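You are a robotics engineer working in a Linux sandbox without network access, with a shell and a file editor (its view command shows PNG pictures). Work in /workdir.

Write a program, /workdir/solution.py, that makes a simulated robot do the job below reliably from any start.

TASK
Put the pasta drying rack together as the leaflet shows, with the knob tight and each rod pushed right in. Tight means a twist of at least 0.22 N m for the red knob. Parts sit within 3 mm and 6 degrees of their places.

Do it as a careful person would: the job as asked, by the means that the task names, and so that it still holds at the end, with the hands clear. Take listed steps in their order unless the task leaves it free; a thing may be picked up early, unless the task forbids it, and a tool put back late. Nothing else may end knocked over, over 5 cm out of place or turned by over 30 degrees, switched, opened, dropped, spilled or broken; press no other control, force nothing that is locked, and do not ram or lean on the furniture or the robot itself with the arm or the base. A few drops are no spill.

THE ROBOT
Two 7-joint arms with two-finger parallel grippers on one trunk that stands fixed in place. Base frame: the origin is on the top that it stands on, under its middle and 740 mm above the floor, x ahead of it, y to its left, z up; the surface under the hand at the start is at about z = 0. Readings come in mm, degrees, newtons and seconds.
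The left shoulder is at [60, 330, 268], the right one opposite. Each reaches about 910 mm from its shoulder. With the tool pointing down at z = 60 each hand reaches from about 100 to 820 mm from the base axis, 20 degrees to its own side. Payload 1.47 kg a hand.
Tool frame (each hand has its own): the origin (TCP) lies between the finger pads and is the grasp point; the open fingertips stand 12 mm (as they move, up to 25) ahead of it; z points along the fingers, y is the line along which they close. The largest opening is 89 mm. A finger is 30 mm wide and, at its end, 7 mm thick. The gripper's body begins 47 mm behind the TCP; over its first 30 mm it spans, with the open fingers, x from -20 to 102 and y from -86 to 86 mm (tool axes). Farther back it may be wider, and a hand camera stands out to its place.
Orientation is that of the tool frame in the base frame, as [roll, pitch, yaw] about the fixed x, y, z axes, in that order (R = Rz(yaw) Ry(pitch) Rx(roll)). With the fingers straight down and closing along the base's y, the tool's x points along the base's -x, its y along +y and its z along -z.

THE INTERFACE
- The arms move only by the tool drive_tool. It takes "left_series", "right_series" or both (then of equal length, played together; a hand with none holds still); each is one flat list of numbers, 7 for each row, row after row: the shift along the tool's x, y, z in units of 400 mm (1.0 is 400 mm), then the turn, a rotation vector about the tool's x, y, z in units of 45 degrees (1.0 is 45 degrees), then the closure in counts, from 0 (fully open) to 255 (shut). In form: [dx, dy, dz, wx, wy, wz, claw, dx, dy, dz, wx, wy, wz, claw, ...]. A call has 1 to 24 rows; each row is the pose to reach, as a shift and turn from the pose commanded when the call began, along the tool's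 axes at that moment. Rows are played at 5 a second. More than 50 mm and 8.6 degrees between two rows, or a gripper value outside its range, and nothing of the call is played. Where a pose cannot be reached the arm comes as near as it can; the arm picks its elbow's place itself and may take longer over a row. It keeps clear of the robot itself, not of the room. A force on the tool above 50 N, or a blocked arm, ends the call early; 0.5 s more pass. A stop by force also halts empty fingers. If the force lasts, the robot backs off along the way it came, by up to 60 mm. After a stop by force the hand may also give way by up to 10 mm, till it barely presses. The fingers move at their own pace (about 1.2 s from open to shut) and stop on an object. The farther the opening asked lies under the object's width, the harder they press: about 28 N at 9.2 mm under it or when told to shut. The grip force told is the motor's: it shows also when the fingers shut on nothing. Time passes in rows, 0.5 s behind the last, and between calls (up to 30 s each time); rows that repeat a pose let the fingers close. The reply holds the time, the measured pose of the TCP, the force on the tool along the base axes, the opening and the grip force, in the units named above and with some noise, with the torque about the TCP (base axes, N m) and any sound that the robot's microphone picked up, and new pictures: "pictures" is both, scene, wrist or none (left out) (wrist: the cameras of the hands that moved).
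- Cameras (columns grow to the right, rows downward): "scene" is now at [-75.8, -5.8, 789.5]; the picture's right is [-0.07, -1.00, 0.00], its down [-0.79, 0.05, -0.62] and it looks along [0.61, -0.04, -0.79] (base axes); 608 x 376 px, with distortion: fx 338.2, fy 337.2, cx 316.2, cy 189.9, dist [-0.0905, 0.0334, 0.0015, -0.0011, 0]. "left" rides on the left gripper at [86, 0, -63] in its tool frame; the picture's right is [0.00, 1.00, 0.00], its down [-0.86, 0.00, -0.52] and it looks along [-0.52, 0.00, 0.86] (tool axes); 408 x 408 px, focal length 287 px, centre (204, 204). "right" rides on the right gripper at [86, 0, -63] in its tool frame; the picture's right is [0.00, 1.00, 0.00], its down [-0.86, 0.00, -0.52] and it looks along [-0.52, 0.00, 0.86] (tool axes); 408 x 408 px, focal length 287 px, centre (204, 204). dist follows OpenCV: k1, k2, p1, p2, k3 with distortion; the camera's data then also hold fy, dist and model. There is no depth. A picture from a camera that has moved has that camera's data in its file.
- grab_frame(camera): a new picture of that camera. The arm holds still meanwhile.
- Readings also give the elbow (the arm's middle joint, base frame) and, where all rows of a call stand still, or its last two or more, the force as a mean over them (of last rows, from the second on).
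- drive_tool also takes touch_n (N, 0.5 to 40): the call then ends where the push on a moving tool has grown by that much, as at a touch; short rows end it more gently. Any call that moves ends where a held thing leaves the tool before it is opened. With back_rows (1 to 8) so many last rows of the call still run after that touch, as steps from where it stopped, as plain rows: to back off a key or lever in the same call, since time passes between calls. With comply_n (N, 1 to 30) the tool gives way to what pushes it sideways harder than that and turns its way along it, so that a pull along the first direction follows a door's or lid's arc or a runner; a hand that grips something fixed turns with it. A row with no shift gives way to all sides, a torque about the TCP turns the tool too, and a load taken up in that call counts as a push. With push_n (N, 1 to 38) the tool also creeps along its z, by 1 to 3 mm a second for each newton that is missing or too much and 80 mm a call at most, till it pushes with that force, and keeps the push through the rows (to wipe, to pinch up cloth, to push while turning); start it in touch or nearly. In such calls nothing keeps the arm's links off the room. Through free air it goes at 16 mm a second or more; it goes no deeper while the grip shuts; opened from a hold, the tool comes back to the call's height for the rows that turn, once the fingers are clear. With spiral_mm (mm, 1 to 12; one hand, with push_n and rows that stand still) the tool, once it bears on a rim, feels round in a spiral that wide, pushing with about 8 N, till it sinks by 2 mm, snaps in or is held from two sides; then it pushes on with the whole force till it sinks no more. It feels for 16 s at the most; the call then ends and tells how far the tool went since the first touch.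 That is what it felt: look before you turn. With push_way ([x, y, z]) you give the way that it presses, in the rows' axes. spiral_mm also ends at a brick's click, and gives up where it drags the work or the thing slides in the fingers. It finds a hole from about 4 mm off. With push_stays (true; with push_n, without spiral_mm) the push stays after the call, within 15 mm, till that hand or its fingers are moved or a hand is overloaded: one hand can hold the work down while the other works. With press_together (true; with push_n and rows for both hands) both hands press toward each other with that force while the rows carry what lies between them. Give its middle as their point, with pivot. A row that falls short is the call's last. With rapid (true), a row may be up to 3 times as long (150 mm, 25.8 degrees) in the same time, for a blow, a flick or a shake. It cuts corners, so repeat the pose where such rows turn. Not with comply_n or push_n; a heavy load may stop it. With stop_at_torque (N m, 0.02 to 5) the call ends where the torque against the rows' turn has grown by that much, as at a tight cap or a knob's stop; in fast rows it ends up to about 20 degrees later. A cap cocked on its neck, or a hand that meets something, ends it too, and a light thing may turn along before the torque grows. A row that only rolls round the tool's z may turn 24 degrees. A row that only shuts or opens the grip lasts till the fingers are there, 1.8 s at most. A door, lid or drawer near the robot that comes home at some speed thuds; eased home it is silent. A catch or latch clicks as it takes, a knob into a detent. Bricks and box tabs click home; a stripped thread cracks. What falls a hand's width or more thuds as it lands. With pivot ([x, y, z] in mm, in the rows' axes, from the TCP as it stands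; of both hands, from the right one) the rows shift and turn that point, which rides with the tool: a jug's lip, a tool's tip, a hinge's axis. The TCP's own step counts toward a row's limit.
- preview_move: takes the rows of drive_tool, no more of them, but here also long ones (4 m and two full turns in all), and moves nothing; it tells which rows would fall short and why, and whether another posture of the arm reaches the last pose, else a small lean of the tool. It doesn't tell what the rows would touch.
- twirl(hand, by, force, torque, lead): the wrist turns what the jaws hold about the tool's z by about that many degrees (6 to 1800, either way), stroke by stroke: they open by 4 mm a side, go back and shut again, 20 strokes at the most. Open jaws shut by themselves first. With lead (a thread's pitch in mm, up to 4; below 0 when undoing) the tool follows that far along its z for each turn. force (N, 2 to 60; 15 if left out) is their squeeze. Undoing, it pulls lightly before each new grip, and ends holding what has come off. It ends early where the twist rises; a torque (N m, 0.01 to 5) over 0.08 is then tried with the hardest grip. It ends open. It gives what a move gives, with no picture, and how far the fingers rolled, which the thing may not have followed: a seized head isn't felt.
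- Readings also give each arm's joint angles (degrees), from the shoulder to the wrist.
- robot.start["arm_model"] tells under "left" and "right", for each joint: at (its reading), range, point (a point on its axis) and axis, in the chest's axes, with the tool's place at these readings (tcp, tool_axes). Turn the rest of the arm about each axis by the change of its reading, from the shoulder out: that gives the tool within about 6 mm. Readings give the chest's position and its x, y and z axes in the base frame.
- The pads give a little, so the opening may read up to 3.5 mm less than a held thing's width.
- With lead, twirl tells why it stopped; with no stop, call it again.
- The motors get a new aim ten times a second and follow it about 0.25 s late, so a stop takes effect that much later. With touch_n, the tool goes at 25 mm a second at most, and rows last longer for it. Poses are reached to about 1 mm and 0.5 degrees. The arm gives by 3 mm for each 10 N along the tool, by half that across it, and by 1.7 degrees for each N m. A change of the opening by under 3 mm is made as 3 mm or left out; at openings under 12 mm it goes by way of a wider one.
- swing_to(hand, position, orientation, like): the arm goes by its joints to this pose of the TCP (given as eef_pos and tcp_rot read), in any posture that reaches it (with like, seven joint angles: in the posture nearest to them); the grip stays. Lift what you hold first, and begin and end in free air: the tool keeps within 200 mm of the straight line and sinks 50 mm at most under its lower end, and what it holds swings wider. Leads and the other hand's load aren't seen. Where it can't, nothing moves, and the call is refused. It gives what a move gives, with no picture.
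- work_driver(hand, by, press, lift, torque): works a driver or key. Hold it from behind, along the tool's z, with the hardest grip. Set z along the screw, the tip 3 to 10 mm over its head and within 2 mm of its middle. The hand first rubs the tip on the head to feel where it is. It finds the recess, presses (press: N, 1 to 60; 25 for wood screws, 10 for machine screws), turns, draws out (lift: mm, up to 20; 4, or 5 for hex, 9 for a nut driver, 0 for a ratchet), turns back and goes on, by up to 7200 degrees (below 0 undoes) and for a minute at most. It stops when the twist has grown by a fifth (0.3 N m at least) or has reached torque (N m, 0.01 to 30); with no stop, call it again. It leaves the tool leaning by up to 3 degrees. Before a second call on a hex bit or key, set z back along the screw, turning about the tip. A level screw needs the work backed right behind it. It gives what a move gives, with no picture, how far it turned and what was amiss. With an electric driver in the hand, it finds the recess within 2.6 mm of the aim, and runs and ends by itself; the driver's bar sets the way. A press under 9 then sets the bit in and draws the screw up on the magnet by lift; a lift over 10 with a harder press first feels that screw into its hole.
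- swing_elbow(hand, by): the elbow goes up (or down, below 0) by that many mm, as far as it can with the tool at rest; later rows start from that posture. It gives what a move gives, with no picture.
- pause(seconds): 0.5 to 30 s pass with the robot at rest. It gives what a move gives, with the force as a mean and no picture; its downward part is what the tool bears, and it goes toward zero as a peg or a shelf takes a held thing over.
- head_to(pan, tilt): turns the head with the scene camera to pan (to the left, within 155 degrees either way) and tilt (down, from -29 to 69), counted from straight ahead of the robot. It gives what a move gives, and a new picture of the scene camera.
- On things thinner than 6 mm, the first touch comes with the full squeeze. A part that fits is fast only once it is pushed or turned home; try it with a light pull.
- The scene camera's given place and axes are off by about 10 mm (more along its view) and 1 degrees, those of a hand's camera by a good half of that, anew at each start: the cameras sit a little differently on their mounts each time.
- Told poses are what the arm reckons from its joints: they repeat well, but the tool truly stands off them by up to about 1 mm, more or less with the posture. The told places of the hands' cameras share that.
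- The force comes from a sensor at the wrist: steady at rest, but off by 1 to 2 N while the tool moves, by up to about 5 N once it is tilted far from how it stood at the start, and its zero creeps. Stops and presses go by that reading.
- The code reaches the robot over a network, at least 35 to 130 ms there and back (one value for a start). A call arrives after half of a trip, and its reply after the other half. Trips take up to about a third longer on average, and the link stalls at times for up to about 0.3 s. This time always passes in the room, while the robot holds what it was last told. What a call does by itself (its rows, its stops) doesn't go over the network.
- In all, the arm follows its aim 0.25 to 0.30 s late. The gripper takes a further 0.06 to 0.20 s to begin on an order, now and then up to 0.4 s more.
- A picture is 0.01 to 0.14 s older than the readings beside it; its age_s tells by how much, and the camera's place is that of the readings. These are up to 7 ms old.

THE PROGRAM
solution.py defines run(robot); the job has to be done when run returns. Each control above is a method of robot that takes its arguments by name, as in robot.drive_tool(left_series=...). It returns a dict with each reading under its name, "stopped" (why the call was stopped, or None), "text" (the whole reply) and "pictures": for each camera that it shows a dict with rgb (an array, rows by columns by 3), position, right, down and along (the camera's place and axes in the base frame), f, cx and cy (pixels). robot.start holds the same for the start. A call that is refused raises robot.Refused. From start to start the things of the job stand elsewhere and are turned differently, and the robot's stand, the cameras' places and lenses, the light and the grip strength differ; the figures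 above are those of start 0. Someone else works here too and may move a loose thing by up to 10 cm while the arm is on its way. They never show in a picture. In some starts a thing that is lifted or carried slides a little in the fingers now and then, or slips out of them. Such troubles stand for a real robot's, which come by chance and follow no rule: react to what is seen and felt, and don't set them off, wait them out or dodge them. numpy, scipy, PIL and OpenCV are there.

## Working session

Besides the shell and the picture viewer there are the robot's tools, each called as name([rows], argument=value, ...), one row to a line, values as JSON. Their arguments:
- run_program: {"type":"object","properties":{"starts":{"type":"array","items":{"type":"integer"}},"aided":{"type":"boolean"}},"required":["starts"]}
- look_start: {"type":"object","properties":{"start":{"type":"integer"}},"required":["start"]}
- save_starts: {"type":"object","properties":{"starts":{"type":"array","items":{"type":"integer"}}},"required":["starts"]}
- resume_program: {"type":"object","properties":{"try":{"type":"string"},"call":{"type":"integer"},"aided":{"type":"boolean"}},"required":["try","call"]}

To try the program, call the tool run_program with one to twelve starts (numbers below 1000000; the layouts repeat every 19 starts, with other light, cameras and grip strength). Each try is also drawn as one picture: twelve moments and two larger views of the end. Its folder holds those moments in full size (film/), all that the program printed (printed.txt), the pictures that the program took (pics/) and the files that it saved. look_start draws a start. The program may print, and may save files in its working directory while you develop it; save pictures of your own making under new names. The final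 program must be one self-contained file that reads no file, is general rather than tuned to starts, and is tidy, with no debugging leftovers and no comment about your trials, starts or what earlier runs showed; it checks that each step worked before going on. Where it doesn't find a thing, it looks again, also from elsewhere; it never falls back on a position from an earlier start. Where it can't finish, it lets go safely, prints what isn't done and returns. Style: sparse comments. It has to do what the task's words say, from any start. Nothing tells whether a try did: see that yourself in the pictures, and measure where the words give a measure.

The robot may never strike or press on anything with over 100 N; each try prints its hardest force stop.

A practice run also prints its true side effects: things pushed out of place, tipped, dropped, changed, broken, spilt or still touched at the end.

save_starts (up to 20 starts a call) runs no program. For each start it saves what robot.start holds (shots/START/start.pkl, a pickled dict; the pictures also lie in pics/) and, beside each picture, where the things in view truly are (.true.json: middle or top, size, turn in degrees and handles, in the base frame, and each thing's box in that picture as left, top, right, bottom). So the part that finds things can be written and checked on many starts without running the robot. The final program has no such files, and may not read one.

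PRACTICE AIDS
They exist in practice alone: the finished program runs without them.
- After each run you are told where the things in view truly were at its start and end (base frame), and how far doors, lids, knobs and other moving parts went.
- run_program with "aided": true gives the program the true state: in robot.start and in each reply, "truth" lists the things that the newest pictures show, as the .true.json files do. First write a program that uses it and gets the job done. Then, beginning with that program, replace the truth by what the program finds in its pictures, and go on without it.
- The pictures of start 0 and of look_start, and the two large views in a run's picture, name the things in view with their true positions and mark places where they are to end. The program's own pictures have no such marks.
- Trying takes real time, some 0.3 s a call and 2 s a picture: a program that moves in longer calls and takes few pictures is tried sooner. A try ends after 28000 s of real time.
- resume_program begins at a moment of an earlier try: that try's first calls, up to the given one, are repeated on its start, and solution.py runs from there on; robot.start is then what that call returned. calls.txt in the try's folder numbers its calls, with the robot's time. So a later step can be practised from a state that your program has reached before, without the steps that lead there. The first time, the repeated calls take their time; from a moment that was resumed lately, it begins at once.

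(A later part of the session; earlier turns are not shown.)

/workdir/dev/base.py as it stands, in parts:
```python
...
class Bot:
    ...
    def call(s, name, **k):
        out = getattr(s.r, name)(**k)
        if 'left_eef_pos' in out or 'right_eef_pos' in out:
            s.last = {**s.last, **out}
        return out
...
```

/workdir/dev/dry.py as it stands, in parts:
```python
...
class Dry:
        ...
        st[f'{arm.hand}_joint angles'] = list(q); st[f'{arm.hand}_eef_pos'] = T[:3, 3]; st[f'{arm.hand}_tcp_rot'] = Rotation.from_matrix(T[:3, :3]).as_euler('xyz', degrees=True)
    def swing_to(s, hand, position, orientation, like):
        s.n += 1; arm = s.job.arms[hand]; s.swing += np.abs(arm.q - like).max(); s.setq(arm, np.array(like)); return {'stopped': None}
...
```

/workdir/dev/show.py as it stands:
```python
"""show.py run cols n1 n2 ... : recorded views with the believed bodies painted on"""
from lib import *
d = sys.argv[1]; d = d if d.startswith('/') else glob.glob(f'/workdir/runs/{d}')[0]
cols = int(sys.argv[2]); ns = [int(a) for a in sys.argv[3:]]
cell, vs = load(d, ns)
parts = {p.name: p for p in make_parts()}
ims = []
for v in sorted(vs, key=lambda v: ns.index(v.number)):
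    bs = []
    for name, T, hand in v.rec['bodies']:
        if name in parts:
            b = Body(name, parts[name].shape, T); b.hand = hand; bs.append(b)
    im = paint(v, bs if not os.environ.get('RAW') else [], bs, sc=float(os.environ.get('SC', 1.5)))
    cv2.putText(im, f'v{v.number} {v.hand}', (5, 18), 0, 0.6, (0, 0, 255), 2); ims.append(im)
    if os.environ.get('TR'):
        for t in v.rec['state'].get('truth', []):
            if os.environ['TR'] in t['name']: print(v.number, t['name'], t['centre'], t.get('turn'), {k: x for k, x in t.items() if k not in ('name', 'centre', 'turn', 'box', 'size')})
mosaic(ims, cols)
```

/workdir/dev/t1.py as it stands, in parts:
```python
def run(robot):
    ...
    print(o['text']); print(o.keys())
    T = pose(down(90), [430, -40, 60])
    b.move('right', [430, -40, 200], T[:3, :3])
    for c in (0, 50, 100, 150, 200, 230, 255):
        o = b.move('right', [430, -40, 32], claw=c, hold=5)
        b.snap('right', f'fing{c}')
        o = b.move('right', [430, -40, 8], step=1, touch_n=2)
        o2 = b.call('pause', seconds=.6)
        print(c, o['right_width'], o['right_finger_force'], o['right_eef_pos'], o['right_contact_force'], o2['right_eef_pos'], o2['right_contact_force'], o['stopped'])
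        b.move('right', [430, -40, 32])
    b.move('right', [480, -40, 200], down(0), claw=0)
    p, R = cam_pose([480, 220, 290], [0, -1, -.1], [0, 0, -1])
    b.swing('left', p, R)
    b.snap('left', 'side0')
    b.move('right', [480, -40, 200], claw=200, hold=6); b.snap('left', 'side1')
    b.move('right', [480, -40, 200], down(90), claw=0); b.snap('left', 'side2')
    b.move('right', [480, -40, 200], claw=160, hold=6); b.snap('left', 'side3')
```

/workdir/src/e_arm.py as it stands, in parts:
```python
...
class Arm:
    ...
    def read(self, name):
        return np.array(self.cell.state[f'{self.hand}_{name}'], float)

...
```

View /tmp/s.png

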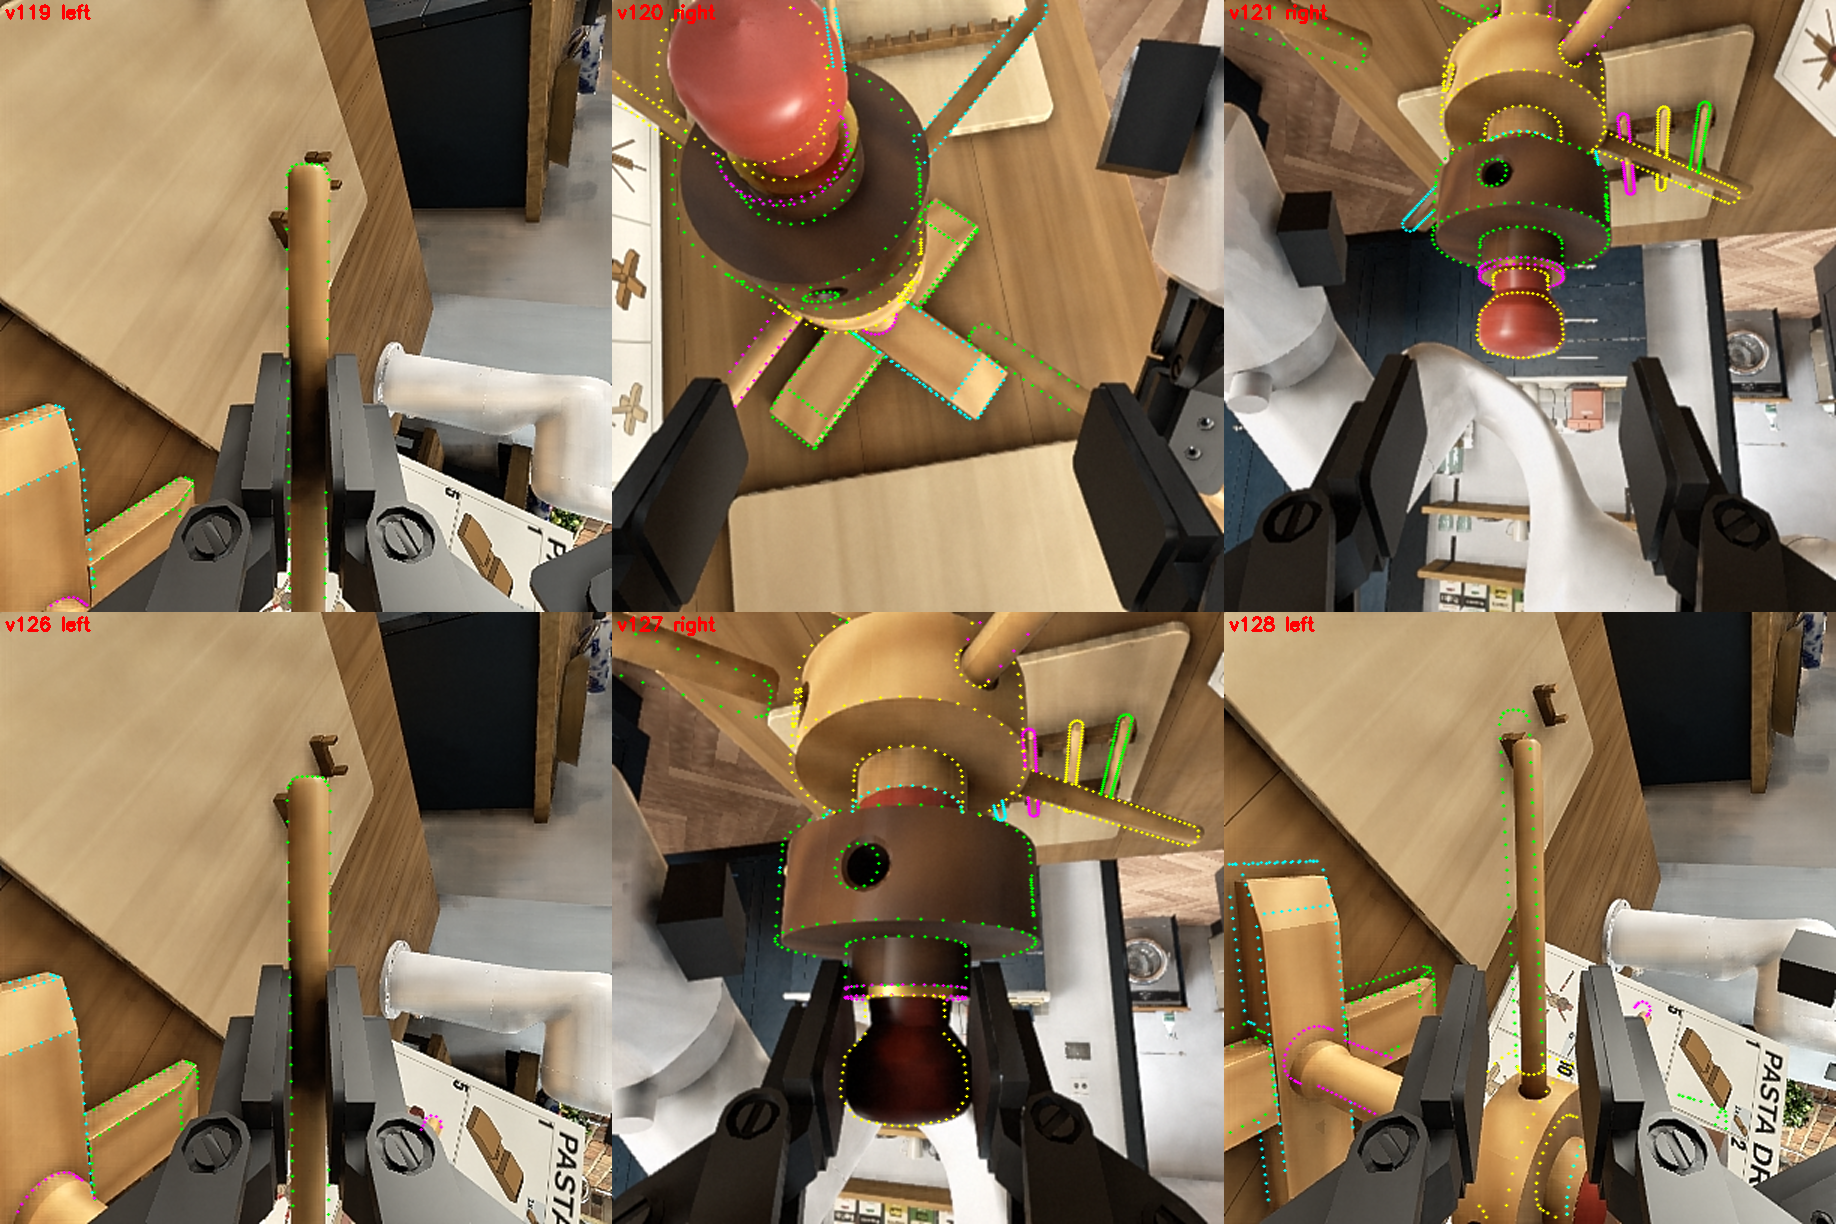

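```bash
cd /workdir && cat > dev/lg.py <<'E'
"""lg.py run a b : short log"""
import sys,re,glob
d=glob.glob(f'/workdir/runs/{sys.argv[1]}')[0]; a,b=int(sys.argv[2]),int(sys.argv[3])
txt=open(d+'/log.txt').read()
for m in re.finditer(r'^(\d+) (\w+) (\{.*?\}) v(\d+)\n(.*?)(?=^\d+ \w+ \{|\Z)',txt,re.S|re.M):
    n=int(m[1])
    if a<=n<=b:
        f=dict(re.findall(r'^([\w ,]+): (.*)$',m[5],re.M))
        c=lambda k:f.get(k,'').replace(' ','')
        print(n,m[2][:6],m[3][:28] if m[2]!='swing_to' else m[3][9:16],'t',f.get('t'),'L',c('left_eef_pos'),c('left_contact_force'),c('left_width'),'R',c('right_eef_pos'),c('right_contact_force'),c('right_width'),'|',f.get('stopped','')[:60],f.get('heard',''))
E
python3 dev/lg.py 035_start25 427 456; python3 dev/lg.py 035_start25 544 577; grep -n "" runs/035_start25/notes.txt | sed -n '/== 15 /,/== 16 /p' | cut -c1-250 | head -40
```

```text
427 drive_ {'touch_n': 4} t 908.2 L [600.3,-57.6,185.4] [-0.8,-0.2,-0.1] 10.0 R [475.4,21.9,272.8] [-0.7,0.0,-0.8] 56.0 |  
428 drive_ {} t 909.8 L [600.3,-57.5,185.4] [-0.6,-0.4,-0.2] 10.0 R [475.6,21.4,272.8] [-0.5,0.0,-0.7] 33.6 |  
429 grab_f {'camera': 'left'} t None L    R    |  
430 grab_f {'camera': 'right'} t None L    R    |  
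431 drive_ {} t 913.9 L [578.8,-43.8,183.0] [-0.7,-0.3,-0.3] 10.0 R [475.6,21.4,272.8] [-0.5,0.0,-0.7] 33.6 |  
432 grab_f {'camera': 'left'} t None L    R    |  
433 grab_f {'camera': 'right'} t None L    R    |  
434 drive_ {} t 915.7 L [581.2,-41.4,183.4] [-0.6,-0.2,-0.6] 10.0 R [475.6,21.4,272.8] [-0.7,0.2,-0.9] 33.6 |  
435 grab_f {'camera': 'left'} t None L    R    |  
436 grab_f {'camera': 'right'} t None L    R    |  
437 drive_ {} t 917.8 L [578.5,-38.6,183.1] [-0.8,-0.5,-0.6] 9.6 R [475.6,21.4,272.8] [-0.8,0.0,-0.9] 33.6 |  
438 drive_ {'touch_n': 6} t 919.9 L [573.9,-33.3,183.0] [-0.4,-0.4,-0.3] 10.0 R [473.2,23.3,272.6] [-1.3,0.5,-0.5] 33.6 |  
439 drive_ {} t 920.7 L [579.2,-39.6,182.3] [-0.7,0.0,-0.1] 10.0 R [473.1,23.4,272.6] [-1.1,0.4,-0.5] 33.6 |  
440 drive_ {} t 921.7 L [578.6,-39.3,183.6] [-0.7,-0.5,-0.4] 10.0 R [473.1,23.4,272.6] [-1.3,0.5,-0.5] 33.6 |  
441 drive_ {} t 922.7 L [577.9,-39.4,182.0] [-0.6,-0.5,-0.2] 10.0 R [473.1,23.3,272.6] [-1.1,0.2,-0.4] 33.6 |  
442 drive_ {'touch_n': 6} t 925.4 L [570.7,-32.5,182.8] [-0.6,-0.6,-0.4] 10.0 R [471.2,25.2,272.6] [-1.2,0.4,-0.4] 33.6 |  
443 drive_ {} t 926.2 L [578.1,-40.1,182.0] [-0.6,-0.2,-0.6] 10.0 R [471.1,25.4,272.6] [-1.1,0.5,-0.5] 33.6 |  
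444 drive_ {} t 927.1 L [579.0,-38.6,181.1] [-0.6,-0.2,-0.2] 9.6 R [471.2,25.3,272.6] [-1.2,0.3,-0.5] 33.6 |  
445 drive_ {} t 928.1 L [579.1,-38.6,180.6] [-0.7,-0.3,-0.3] 9.6 R [471.1,25.3,272.6] [-1.0,0.2,-0.4] 33.6 |  
446 drive_ {} t 929.1 L [578.1,-39.3,181.6] [-0.6,-0.2,-0.1] 9.6 R [471.1,25.3,272.6] [-1.0,0.4,-0.6] 33.6 |  
447 drive_ {} t 930.1 L [579.4,-37.9,180.5] [-1.0,-0.1,-0.3] 9.6 R [471.2,25.3,272.6] [-1.1,0.4,-0.6] 33.6 |  
448 drive_ {} t 931.1 L [579.0,-39.4,180.3] [-0.7,-0.4,-0.3] 9.6 R [471.1,25.3,272.6] [-1.1,0.4,-0.7] 33.6 |  
449 drive_ {'touch_n': 6} t 934.2 L [569.6,-30.0,181.0] [-0.2,-0.2,-0.5] 10.0 R [469.3,26.7,272.5] [-1.2,0.3,-0.7] 33.6 |  
450 drive_ {} t 935.0 L [578.6,-39.6,180.0] [-0.5,-0.2,-0.5] 10.0 R [469.1,26.9,272.5] [-1.2,0.1,-0.8] 33.6 |  
451 drive_ {} t 936.0 L [578.7,-38.3,185.1] [-0.7,-0.4,-0.1] 9.6 R [469.2,26.9,272.5] [-1.1,0.1,-0.5] 33.6 |  
452 drive_ {'touch_n': 6} t 938.8 L [567.8,-28.0,184.8] [-0.7,-0.2,0.0] 9.6 R [469.1,26.9,272.5] [-0.9,0.3,-0.6] 33.6 |  
453 drive_ {'touch_n': 4} t 942.4 L [553.9,-14.6,185.1] [1.2,-2.2,0.0] 9.6 R [468.6,27.5,272.7] [-1.7,0.9,-0.3] 33.6 |  
454 drive_ {} t 943.8 L [554.0,-14.6,185.0] [-0.3,-0.4,-0.1] 23.6 R [469.1,27.0,272.7] [-0.8,0.4,-0.8] 33.6 |  
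455 drive_ {'touch_n': 8} t 946.4 L [569.7,26.8,209.6] [-0.9,0.0,-0.3] 23.6 R [469.1,27.0,272.7] [-1.0,0.3,-0.5] 33.6 |  
456 grab_f {'camera': 'left'} t None L    R    |  
544 grab_f {'camera': 'left'} t None L    R    |  
545 grab_f {'camera': 'right'} t None L    R    |  
546 drive_ {} t 1107.8 L [479.1,-89.6,237.2] [-0.7,0.0,-0.4] 9.6 R [481.2,30.9,272.6] [-0.3,0.3,-1.0] 33.2 |  
547 drive_ {} t 1108.8 L [478.5,-89.2,237.1] [-0.5,-0.1,-0.9] 9.6 R [481.2,30.9,272.6] [-0.3,0.1,-1.2] 33.2 |  
548 drive_ {} t 1109.8 L [479.3,-89.2,237.7] [-1.1,-0.1,-0.6] 9.6 R [481.2,30.9,272.6] [-0.3,0.3,-1.2] 33.2 |  
549 drive_ {} t 1110.8 L [478.2,-89.5,237.3] [-0.9,0.7,-0.5] 9.6 R [481.2,30.9,272.6] [-0.3,0.3,-1.2] 33.2 |  
550 drive_ {} t 1111.8 L [478.9,-88.7,237.4] [-0.5,0.0,-0.8] 9.6 R [481.2,30.9,272.6] [-0.3,0.2,-1.2] 33.2 |  
551 drive_ {'touch_n': 6} t 1113.8 L [477.4,-85.1,238.2] [-0.9,-1.4,0.2] 9.6 R [480.0,32.9,272.4] [-0.2,0.5,-1.2] 33.2 |  
552 drive_ {} t 1114.6 L [479.0,-89.3,237.8] [-0.4,-0.2,-0.6] 9.6 R [479.9,32.8,272.4] [-0.4,0.0,-1.1] 33.2 |  
553 drive_ {} t 1115.6 L [479.0,-89.1,236.3] [-0.7,-0.1,-0.2] 9.6 R [479.9,32.8,272.4] [-0.4,-0.1,-1.1] 33.2 |  
554 drive_ {'touch_n': 6} t 1117.8 L [478.1,-83.6,237.3] [-0.6,-0.4,-0.1] 9.6 R [478.7,34.9,272.5] [-0.5,0.2,-1.0] 33.2 |  
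555 drive_ {} t 1118.6 L [479.0,-88.7,236.1] [-0.7,0.0,-0.5] 9.6 R [478.7,34.9,272.5] [-0.5,0.0,-1.0] 33.2 |  
556 drive_ {} t 1119.6 L [477.8,-90.1,236.1] [-0.8,0.2,-0.3] 9.6 R [478.7,34.9,272.5] [-0.6,0.0,-0.9] 33.2 |  
557 drive_ {'touch_n': 6} t 1122.2 L [476.6,-82.0,236.8] [-0.8,-0.9,-0.4] 9.6 R [477.8,36.7,272.7] [-0.3,0.2,-0.7] 33.2 |  
558 drive_ {} t 1122.9 L [478.2,-88.8,236.2] [-0.6,-0.3,-0.6] 9.6 R [477.6,36.7,272.8] [-0.3,-0.3,-1.1] 33.2 |  
559 drive_ {} t 1123.9 L [480.7,-89.1,238.7] [-0.8,-0.1,-0.6] 9.6 R [477.6,36.8,272.8] [-0.3,-0.3,-0.8] 33.2 |  
560 drive_ {} t 1124.9 L [479.9,-89.4,239.7] [-0.5,0.2,-0.3] 9.6 R [477.5,36.8,272.8] [-0.5,-0.4,-0.9] 33.2 |  
561 drive_ {} t 1125.9 L [480.0,-88.6,238.7] [-0.4,-0.4,-0.3] 9.6 R [477.6,36.8,272.8] [-0.2,-0.3,-1.0] 33.2 |  
562 drive_ {} t 1127.1 L [480.6,-88.7,238.8] [-0.5,0.1,-0.7] 9.6 R [477.5,36.8,272.8] [-0.4,-0.3,-0.9] 33.2 |  
563 drive_ {'touch_n': 6} t 1130.1 L [478.4,-78.5,240.0] [-0.5,-1.0,-0.4] 9.6 R [475.9,39.3,272.6] [-0.7,0.6,-0.9] 33.2 |  
564 drive_ {} t 1130.8 L [480.3,-89.6,239.0] [-0.7,0.0,-0.4] 9.6 R [475.8,39.2,272.6] [-0.6,-0.1,-1.2] 33.2 |  
565 drive_ {} t 1131.8 L [479.8,-88.7,235.1] [-0.6,-0.3,-0.5] 9.6 R [475.9,39.2,272.6] [-0.6,-0.2,-1.0] 33.2 |  
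566 drive_ {'touch_n': 6} t 1134.9 L [476.9,-77.1,236.0] [-0.1,-1.3,-0.3] 9.6 R [474.7,41.1,272.9] [-0.7,0.6,-0.8] 33.2 |  
567 drive_ {} t 1135.7 L [479.9,-88.8,235.2] [-1.1,0.1,-0.5] 9.6 R [474.7,41.0,272.9] [-0.9,-0.2,-1.0] 33.2 |  
568 drive_ {} t 1136.7 L [477.3,-90.4,239.8] [-0.5,0.0,-0.5] 9.6 R [474.8,41.0,272.9] [-0.5,0.0,-1.2] 33.2 |  
569 drive_ {} t 1137.7 L [477.9,-88.9,238.7] [-0.6,0.0,-0.2] 9.6 R [474.8,41.0,272.9] [-0.6,-0.2,-1.1] 33.2 |  
570 drive_ {} t 1138.7 L [476.7,-89.7,239.2] [-0.7,0.3,-0.2] 9.6 R [474.8,41.0,272.9] [-0.6,0.1,-0.9] 33.2 |  
571 drive_ {} t 1139.7 L [477.6,-89.2,240.0] [-0.7,0.0,-0.7] 9.6 R [474.8,41.0,272.9] [-0.4,0.2,-0.8] 33.2 |  
572 drive_ {} t 1140.7 L [477.3,-89.5,238.2] [-0.4,-0.4,-0.3] 9.6 R [474.8,41.0,272.9] [-0.5,-0.3,-0.9] 33.2 |  
573 drive_ {'touch_n': 6} t 1143.5 L [474.6,-76.8,238.9] [0.1,-4.2,-0.6] 9.6 R [474.1,42.0,273.2] [-0.9,2.6,-1.1] 33.2 |  
574 drive_ {'touch_n': 4} t 1145.2 L [473.9,-74.5,239.7] [-0.4,-0.7,-0.9] 9.6 R [473.3,44.2,272.9] [-0.7,0.7,-1.2] 33.2 |  
575 drive_ {} t 1146.6 L [474.9,-74.7,239.0] [-0.8,-0.1,-0.6] 23.2 R [473.3,44.1,272.9] [-0.5,0.0,-1.4] 33.2 |  thud
576 drive_ {'touch_n': 8} t 1149.2 L [431.3,-81.8,263.1] [-0.7,0.2,-0.6] 23.2 R [473.3,44.2,272.9] [-0.4,-0.1,-1.4] 33.2 |  
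577 grab_f {'camera': 'left'} t None L    R    |  
196:[513 v147] == 15 putting in rod 6 t=1047 real=2485 cpu=219 rss=253
197:[517 v148] take rod 6: left cost 4.7 w10 tilt 1 seen 0.89 [-1.14  0.63  0.31 -1.    0.   -0.22]
198:[522 v149]  width 9.6 in hand 0.71 0.66 [ 0.51  0.61 -0.24 -0.68  0.07  0.67]
199:[529 v149]  watch (180, 240, 12, 0) blur 0.22
200:[531 v151]  width 9.6 in hand 0.80 0.75 [ 0.13  0.06  0.26 -0.04  0.8   0.03]
201:[531 v151]    0.66/291: notc 0.65 arch 0.81 post 0.74 pale 0.00 dark 0.82 coll 0.00 wash 0.18 knob 0.19 rod  0.80 [ 0.29  0.38  0.34  0.2   0.   -1.73] [ 0.26  0.51  0.11 -0.38  0.02 -0.14]
202:[534 v151]  team [ 0.87  0.02 -0.49] aide [-0.5   0.5  -0.71] -44
203:[535 v152]    0.69/439: notc 0.63 arch 0.76 post 0.23 pale 0.76 dark 0.77 coll 0.49 wash 0.55 knob 0.62 [ 1.11  0.15 -0.63 -0.42  0.42  1.92]
204:[537 v152]  hold None 33.2 [-0.3  0.2 -1.3]
205:[539 v154]  width 9.6 in hand 0.80 0.75 [-0.24 -0.38 -0.08  0.3   0.    0.12]
206:[539 v154]    0.70/575: notc 0.67 arch 0.81 post 0.82 pale 0.73 dark 0.69 coll 0.51 wash 0.50 knob 0.65 rod  0.82 [ 0.21  0.24  0.59  0.27 -0.1   0.33] [ 0.48  0.51 -0.53 -0.36 -0.04 -0.13]
207:[542 v156]  width 9.6 in hand 0.79 0.71 [-0.   -0.38 -0.11  0.32  0.07  0.11]
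208:[542 v156]    0.68/570: notc 0.67 arch 0.81 post 0.71 pale 0.74 dark 0.66 coll 0.50 wash 0.50 knob 0.64 rod  0.78 [-0.34 -0.43 -0.24  0.1  -0.07  2.45] [-0.07  0.17 -0.01 -0.11 -0.2  -0.05]
209:[545 v158]  width 9.6 in hand 0.79 0.73 [-0.38 -0.42  0.32  0.36  0.16  0.09]
210:[545 v158]    0.68/567: notc 0.70 arch 0.78 post 0.76 pale 0.74 dark 0.67 coll 0.50 wash 0.48 knob 0.63 rod  0.82 [ 0.08  0.42  0.27 -0.03  0.02  0.08] [ 0.45  0.39 -0.54 -0.26 -0.11 -0.08]
211:[551 v158]   dab [-0.51  1.15  0.6 ] [-0.9 -1.4  0.2]
212:[554 v158]   dab [ 0.27  2.66 -0.15] [-0.6 -0.4 -0.1]
213:[557 v158]   dab [-1.61  4.25 -0.77] [-0.8 -0.9 -0.4]
214:[563 v158]   dab [0.68 7.77 2.61] [-0.5 -1.  -0.4]
215:[566 v158]   dab [-1.23  9.15 -1.59] [-0.1 -1.3 -0.3]
216:[574 v158]  in True [-3.39  0.65  9.74] [-0.4 -0.7 -0.9]
217:[575 v158]    ! drive_tool heard: thud
218:[578 v160]    0.29/524: notc 0.65 arch 0.70 post 0.21 pale 0.14 dark 0.14 coll 0.03 wash 0.20 knob 0.33 rod  0.15 [1.34 0.77 0.74 0.07 0.06 0.49] [ 0.22 -1.36 -0.33 -0.53 -0.1   0.58]
219:[578 v160] MISHAP Failed('the rack is not where it was') | None | measure < insert < fit_rod < build
220:[578 v160] == 15 putting in rod 6 t=1149 real=2741 cpu=240 rss=253
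221:[586 v162]    0.72/917: notc 0.84 arch 0.79 post 0.75 pale 0.74 dark 0.60 coll 0.57 wash 0.67 knob 0.56 [-2.81  1.88 -1.07 -0.3  -0.4  -0.96]
222:[586 v162]  sits [ 2.99  5.39 14.16 -2.97  1.64 -0.46]
223:[586 v162] == 16 putting in rod 7 t=1162 real=2755 cpu=241 rss=253
```

```bash
cd /workdir/dev && TR=hub SC=1.5 python3 show.py 035_start25 3 149 150 151 156 157 159
```

```text
149 pale hub [472.0, 42.0, 180.0] None {'yaw': 136.0, 'tilt': 0, 'foot_top_z': [161.0, 199.0]}
149 dark hub [472.0, 41.0, 234.0] None {'yaw': 136.0, 'tilt': 0, 'foot_top_z': [215.0, 253.0]}
150 pale hub [472.0, 42.0, 180.0] None {'yaw': 136.0, 'tilt': 0, 'foot_top_z': [161.0, 199.0]}
150 dark hub [472.0, 41.0, 234.0] None {'yaw': 136.0, 'tilt': 0, 'foot_top_z': [215.0, 253.0]}
151 pale hub [472.0, 42.0, 180.0] None {'yaw': 136.0, 'tilt': 0, 'foot_top_z': [161.0, 199.0]}
151 dark hub [472.0, 41.0, 234.0] None {'yaw': 136.0, 'tilt': 0, 'foot_top_z': [215.0, 253.0]}
156 pale hub [471.0, 41.0, 180.0] None {'yaw': 136.0, 'tilt': 0, 'foot_top_z': [161.0, 199.0]}
156 dark hub [471.0, 41.0, 234.0] None {'yaw': 136.0, 'tilt': 0, 'foot_top_z': [215.0, 253.0]}
157 pale hub [471.0, 41.0, 180.0] None {'yaw': 136.0, 'tilt': 0, 'foot_top_z': [161.0, 199.0]}
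157 dark hub [471.0, 41.0, 234.0] None {'yaw': 136.0, 'tilt': 0, 'foot_top_z': [215.0, 253.0]}
159 pale hub [466.0, 51.0, 181.0] None {'yaw': 136.0, 'tilt': 3, 'foot_top_z': [160.0, 201.0]}
159 dark hub [463.0, 53.0, 234.0] None {'yaw': 135.0, 'tilt': 3, 'foot_top_z': [213.0, 255.0]}
```

View /tmp/s.png

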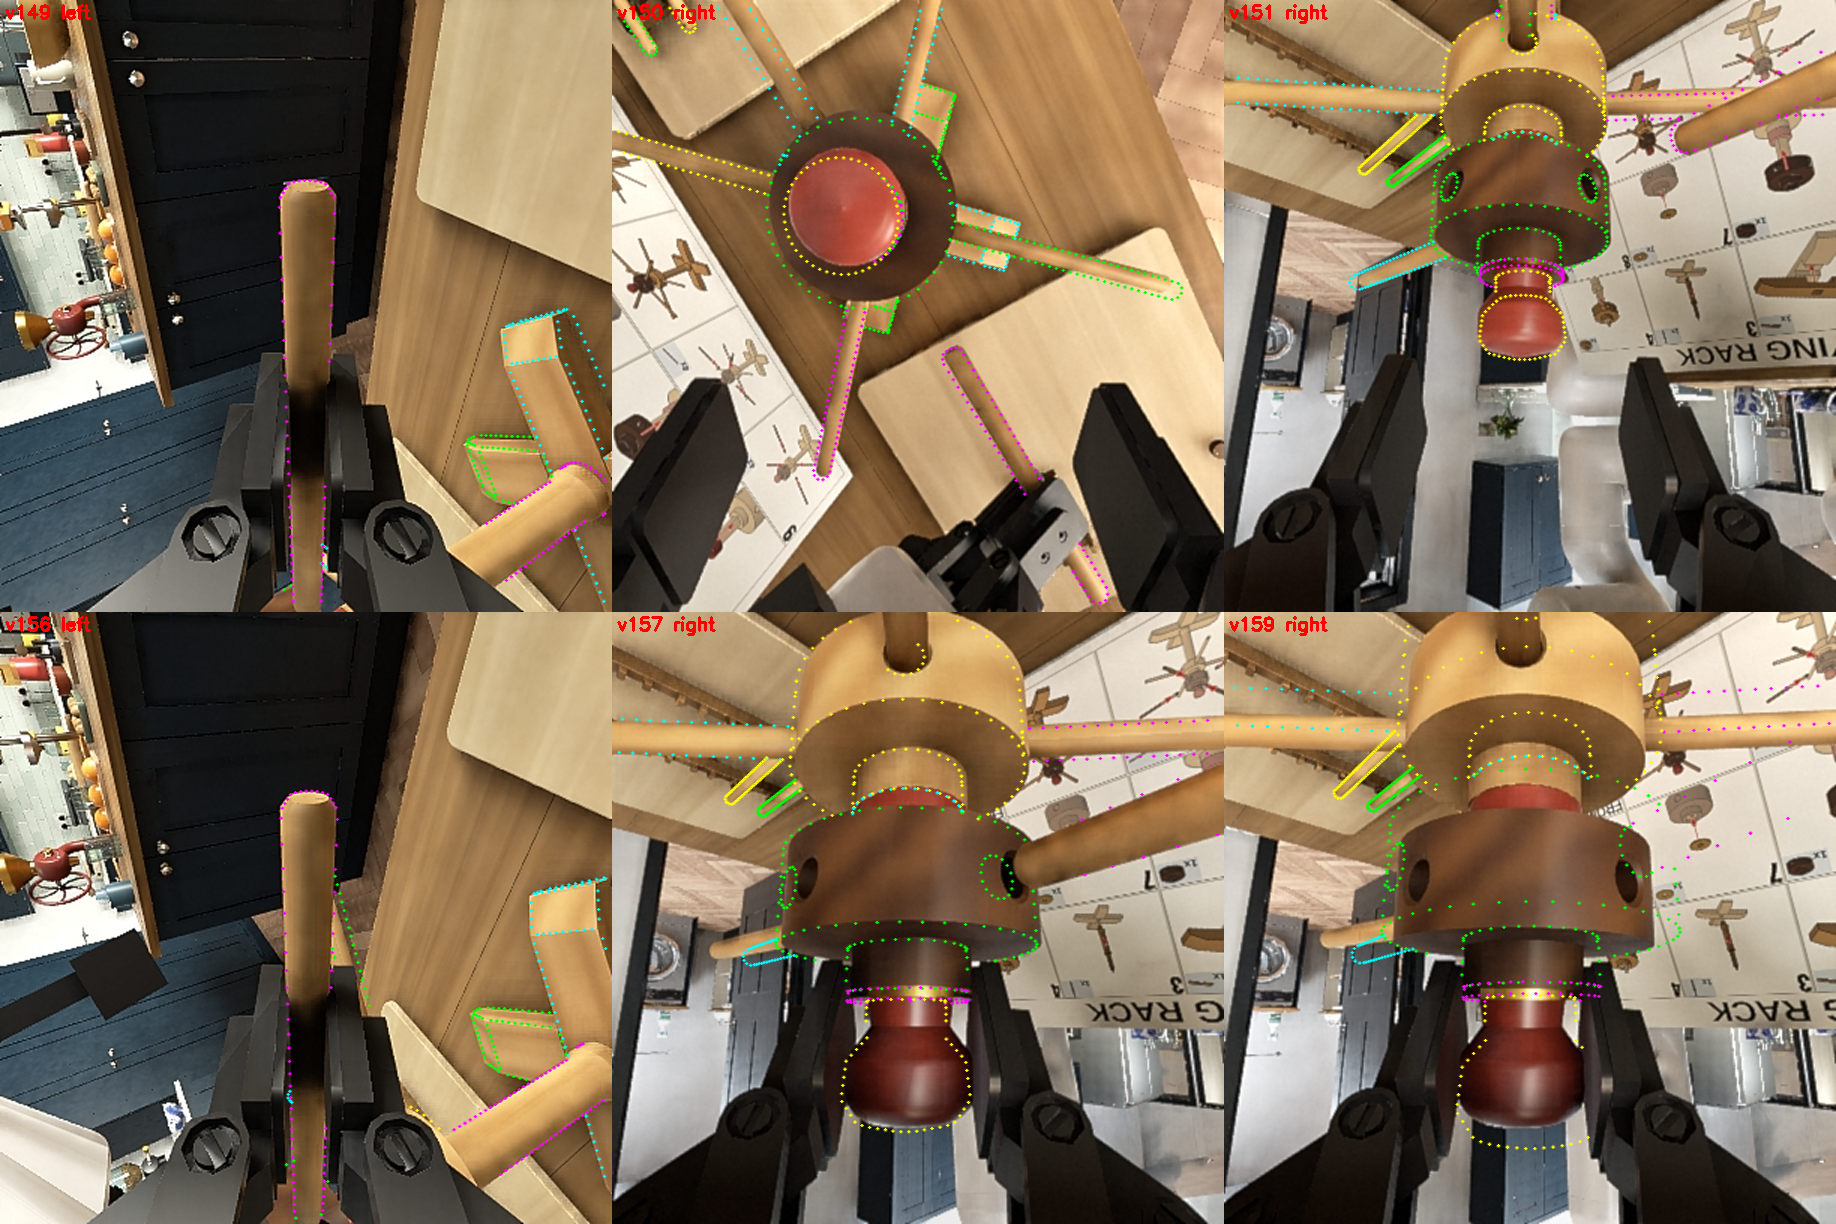

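```bash
cd /workdir && sed -n '330,360p' runs/035_start19/calls.txt | cut -c1-330; grep -n "" runs/035_start20/notes.txt | sed -n '/== 16 /,$p' | cut -c1-250 | head -60
```

```text
330 713.9 s drive_tool
331 715.5 s drive_tool
332 717.1 s drive_tool
333 717.1 s grab_frame
334 726.7 s swing_to
335 729.0 s swing_to
336 729.1 s grab_frame
337 730.9 s swing_to
338 731.0 s grab_frame
339 743.4 s swing_to
340 743.5 s grab_frame
341 745.2 s swing_to
342 745.3 s grab_frame
343 762.0 s swing_to
344 762.0 s grab_frame
345 764.1 s swing_to
346 764.1 s grab_frame
347 775.5 s swing_to
348 777.4 s swing_to
349 779.0 s swing_to
350 780.9 s drive_tool
351 789.8 s swing_to
352 789.9 s grab_frame
353 790.0 s grab_frame
354 792.9 s drive_tool
355 794.2 s drive_tool
356 798.4 s swing_to
357 798.5 s grab_frame
358 802.3 s drive_tool
359 803.9 s drive_tool
360 804.0 s grab_frame
215:[540 v163] == 16 putting in rod 7 t=1118 real=2548 cpu=239 rss=255
216:[545 v164] take rod 7: left cost 1.9 w10 tilt 0 seen 0.84 [ 1.18  1.78 -0.24  0.13  0.03 -0.4 ]
217:[550 v165]  width 9.5 in hand 0.68 0.65 [ 0.21 -0.14  0.33  0.1   0.25 -0.09]
218:[555 v165]  watch (180, 100, 12, 180) blur 0.25
219:[557 v167]  width 9.5 in hand 0.65 0.61 [-0.68 -0.13  2.16  0.15 -0.38 -0.03]
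220:[557 v167]    0.76/389: notc 0.82 arch 0.79 post 0.76 pale 0.24 dark 0.75 coll 0.00 wash 0.35 knob 0.73 rod  0.71 [ 1.37 -0.86 -0.37  0.21  0.22  2.04] [ 0.31 -0.07 -0.82  0.08 -0.08  0.06]
221:[560 v167]  team [ 0.   -0.51 -0.86] aide [-0.11  0.41 -0.91] -74
222:[561 v168]    0.70/455: notc 0.70 arch 0.70 post 0.80 pale 0.69 dark 0.72 coll 0.00 wash 0.66 knob 0.66 [-0.91  0.07 -0.34 -0.14  0.13 -2.  ]
223:[568 v168]  hold None 34.0 [-0.3 -0.1 -0.5]
224:[570 v170]  width 9.5 in hand 0.68 0.63 [ 1.96 -0.21 -0.28  0.13 -0.21  0.2 ]
225:[570 v170]    0.73/674: notc 0.81 arch 0.77 post 0.76 pale 0.63 dark 0.76 coll 0.00 wash 0.68 knob 0.57 rod  0.73 [ 0.7   0.31 -0.01  0.06  0.07 -0.59] [-1.59  0.1  -0.46 -0.08  0.15 -0.06]
226:[573 v172]  width 9.5 in hand 0.70 0.64 [-0.33 -0.27 -0.14  0.26 -0.02  0.  ]
227:[573 v172]    0.72/676: notc 0.79 arch 0.79 post 0.70 pale 0.61 dark 0.75 coll 0.00 wash 0.72 knob 0.56 rod  0.75 [ 0.16  0.07 -0.14 -0.05 -0.03  0.2 ] [ 0.19  0.32 -0.01 -0.25 -0.04 -0.05]
228:[577 v172]  in True [0.86 0.26 0.  ] [-1.1  0.3 -0.5]
229:[581 v174]    0.72/611: notc 0.82 arch 0.77 post 0.69 pale 0.70 dark 0.75 coll 0.36 wash 0.71 knob 0.39 rod  0.76 [ 0.81 -0.19  0.15  0.06  0.07  1.81] [-0.33 -1.24 -0.62 -0.03 -0.24  0.92]
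230:[583 v174]  sits [ 3.17  2.4   0.91 -1.96  2.34  0.09]
231:[583 v174] == 17 putting in rod 8 t=1199 real=2684 cpu=257 rss=255
232:[586 v174]    ! swing_to heard: thud
233:[587 v175] take rod 8: left cost 1.6 w10 tilt 0 seen 0.78 [ 0.07  1.14  0.05  0.11  0.02 -0.49]
234:[592 v176]  width 9.5 in hand 0.68 0.66 [-0.25  0.17  0.31 -0.23  0.49  0.06]
235:[599 v176]  watch (180, 100, 85, 0) blur 0.25
236:[601 v178]  width 9.5 in hand 0.59 0.54 [-0.65  0.03  0.09 -0.01 -0.88  0.04]
237:[601 v178]    0.26/506: notc 0.26 arch 0.24 post 0.16 pale 0.25 dark 0.40 coll 0.11 wash 0.33 knob 0.21 rod  0.65 [-0.54 -1.55  0.   -0.09 -0.18 -0.52] [ 0.19 -0.07  0.16  0.08 -0.02 -0.01]
238:[601 v178] MISHAP Failed('the rack is not where it was') | None | measure < insert < fit_rod < build
239:[601 v178] == 17 putting in rod 8 t=1232 real=2731 cpu=268 rss=255
240:[605 v180]    0.33/1001: notc 0.24 arch 0.27 post 0.62 pale 0.22 dark 0.32 coll 0.14 wash 0.38 knob 0.42 [ 1.16 -1.3  -0.37  0.15  0.14  1.34]
241:[610 v182] find notched foot at [479.76  31.91   0.  ] 0.68 [479.42  22.65   0.29] [-0.  0.  1.]
242:[616 v184]    0.72/946: notc 0.77 arch 0.67 post 0.72 pale 0.78 dark 0.72 coll 0.66 wash 0.71 knob 0.62 [-0.4   0.21  0.31 -0.1   0.01 -0.71]
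243:[619 v184]  watch (180, 120, 12, 180) blur 0.25
244:[621 v186]  width 9.5 in hand 0.69 0.63 [-0.18  0.12  0.4  -0.11  0.48 -0.03]
245:[621 v186]    0.71/340: notc 0.75 arch 0.69 post 0.85 pale 0.61 dark 0.70 coll 0.00 wash 0.33 knob 0.57 rod  0.71 [ 0.07  0.18  0.31  0.27 -0.11  0.19] [ 0.36  0.22 -0.49 -0.23 -0.   -0.07]
246:[624 v186]  team [-0.   -0.87 -0.5 ] aide [ 0.1   0.4  -0.91] -105
247:[625 v187]    0.67/485: notc 0.77 arch 0.64 post 0.69 pale 0.67 dark 0.72 coll 0.00 wash 0.69 knob 0.52 [-1.14 -0.19 -0.33 -0.2   0.14  2.13]
248:[627 v187]  hold None 34.0 [ 0.  -0.1 -0.4]
249:[629 v189]  width 9.5 in hand 0.72 0.67 [-0.51 -0.16  0.34  0.13 -0.13  0.04]
250:[629 v189]    0.68/626: notc 0.77 arch 0.68 post 0.82 pale 0.65 dark 0.70 coll 0.00 wash 0.72 knob 0.43 rod  0.74 [ 0.74  0.49 -0.07  0.14 -0.15 -1.42] [ 0.42  0.22 -0.45 -0.24  0.04 -0.07]
251:[632 v191]  width 9.5 in hand 0.69 0.65 [-0.31 -0.16  0.57  0.13  0.04  0.04]
252:[632 v191]    0.68/629: notc 0.81 arch 0.69 post 0.80 pale 0.67 dark 0.72 coll 0.00 wash 0.71 knob 0.38 rod  0.70 [ 0.54  0.25  0.47 -0.   -0.07  1.22] [ 0.33  0.03 -0.54 -0.07 -0.12 -0.01]
253:[637 v191]  in True [-0.75  0.45 -0.6 ] [ 0.8 -0.2 -1.4]
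254:[641 v193]    0.67/560: notc 0.80 arch 0.57 post 0.78 pale 0.68 dark 0.70 coll 0.09 wash 0.67 knob 0.27 rod  0.72 [-0.02  0.09 -0.52 -0.1   0.21 -1.  ] [-0.16 -0.45 -1.16 -0.    0.21  0.02]
255:[643 v193]  sits [ 3.15 -1.74  1.16  0.73  2.26  0.15]
256:[643 v193] == 18 making sure that all rods are right in t=1325 real=2905 cpu=298 rss=255
257:[650 v195]    0.69/889: notc 0.78 arch 0.75 post 0.72 pale 0.74 dark 0.66 coll 0.58 wash 0.61 knob 0.53 [-0.55 -1.37 -0.05  0.08 -0.17 -0.13]
258:[650 v195] MISHAP Failed('the rod 5 is not where it should be') | None | see_rods < inspect < build
259:[650 v195] == 17 putting in rod 5 t=1336 real=2917 cpu=301 rss=255
260:[654 v197]    0.71/887: notc 0.79 arch 0.80 post 0.73 pale 0.74 dark 0.65 coll 0.60 wash 0.63 knob 0.55 [ 0.22  0.35  0.17 -0.03  0.05 -0.03]
261:[654 v197] rod 5 on the rack 0.45
262:[658 v199] find rod 5 at [477.79 124.36   0.  ] 0.85 [436.4  155.39  15.07] [-0.29  0.96  0.06]
263:[662 v200] take rod 5: left cost 3.5 w10 tilt 16 seen 0.89 [-0.56  0.59  0.01  0.13  0.05 -0.01]
264:[667 v201]  width 10.0 in hand 0.65 0.61 [ 0.43 -0.2   0.65  0.23 -0.37 -0.08]
265:[673 v201]  watch (180, 60, 70, 0) blur 0.29
266:[675 v203]  width 10.0 in hand 0.70 0.65 [-0.24 -0.48  2.69  0.32 -2.86  0.39]
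267:[675 v203]    0.65/328: notc 0.51 arch 0.51 post 0.71 pale 0.75 dark 0.73 coll 0.30 wash 0.77 knob 0.40 rod  0.69 [-0.11  0.56 -0.31  0.03 -0.08  1.39] [-0.08  0.2  -0.19 -0.17  0.08 -0.14]
268:[679 v203]  team [-0.    0.35 -0.94] aide [-0.51  0.49 -0.71] -44
269:[680 v204]    0.67/516: notc 0.00 arch 0.00 post 0.00 pale 0.79 dark 0.72 coll 0.54 wash 0.71 knob 0.43 [-0.48  0.19 -0.02 -0.11  0.06 -0.2 ]
270:[684 v204]  hold None 33.2 [-0.1 -0.3 -0.2]
271:[686 v206]  width 10.0 in hand 0.73 0.69 [ 0.12 -0.4  -0.2   0.27  0.04  0.42]
272:[686 v206]    0.68/572: notc 0.49 arch 0.50 post 0.71 pale 0.81 dark 0.73 coll 0.60 wash 0.76 knob 0.41 rod  0.73 [0.89 0.27 0.01 0.07 0.06 0.22] [-0.02  0.27 -0.44 -0.19  0.13 -0.33]
273:[689 v208]  width 10.0 in hand 0.71 0.65 [ 0.13 -0.18  0.29  0.18 -0.07  0.07]
274:[689 v208]    0.66/541: notc 0.59 arch 0.62 post 0.31 pale 0.80 dark 0.71 coll 0.60 wash 0.72 knob 0.41 rod  0.68 [ 0.02  0.02  0.01 -0.    0.01 -0.41] [-0.06  0.22 -0.36 -0.21  0.12 -0.06]
```

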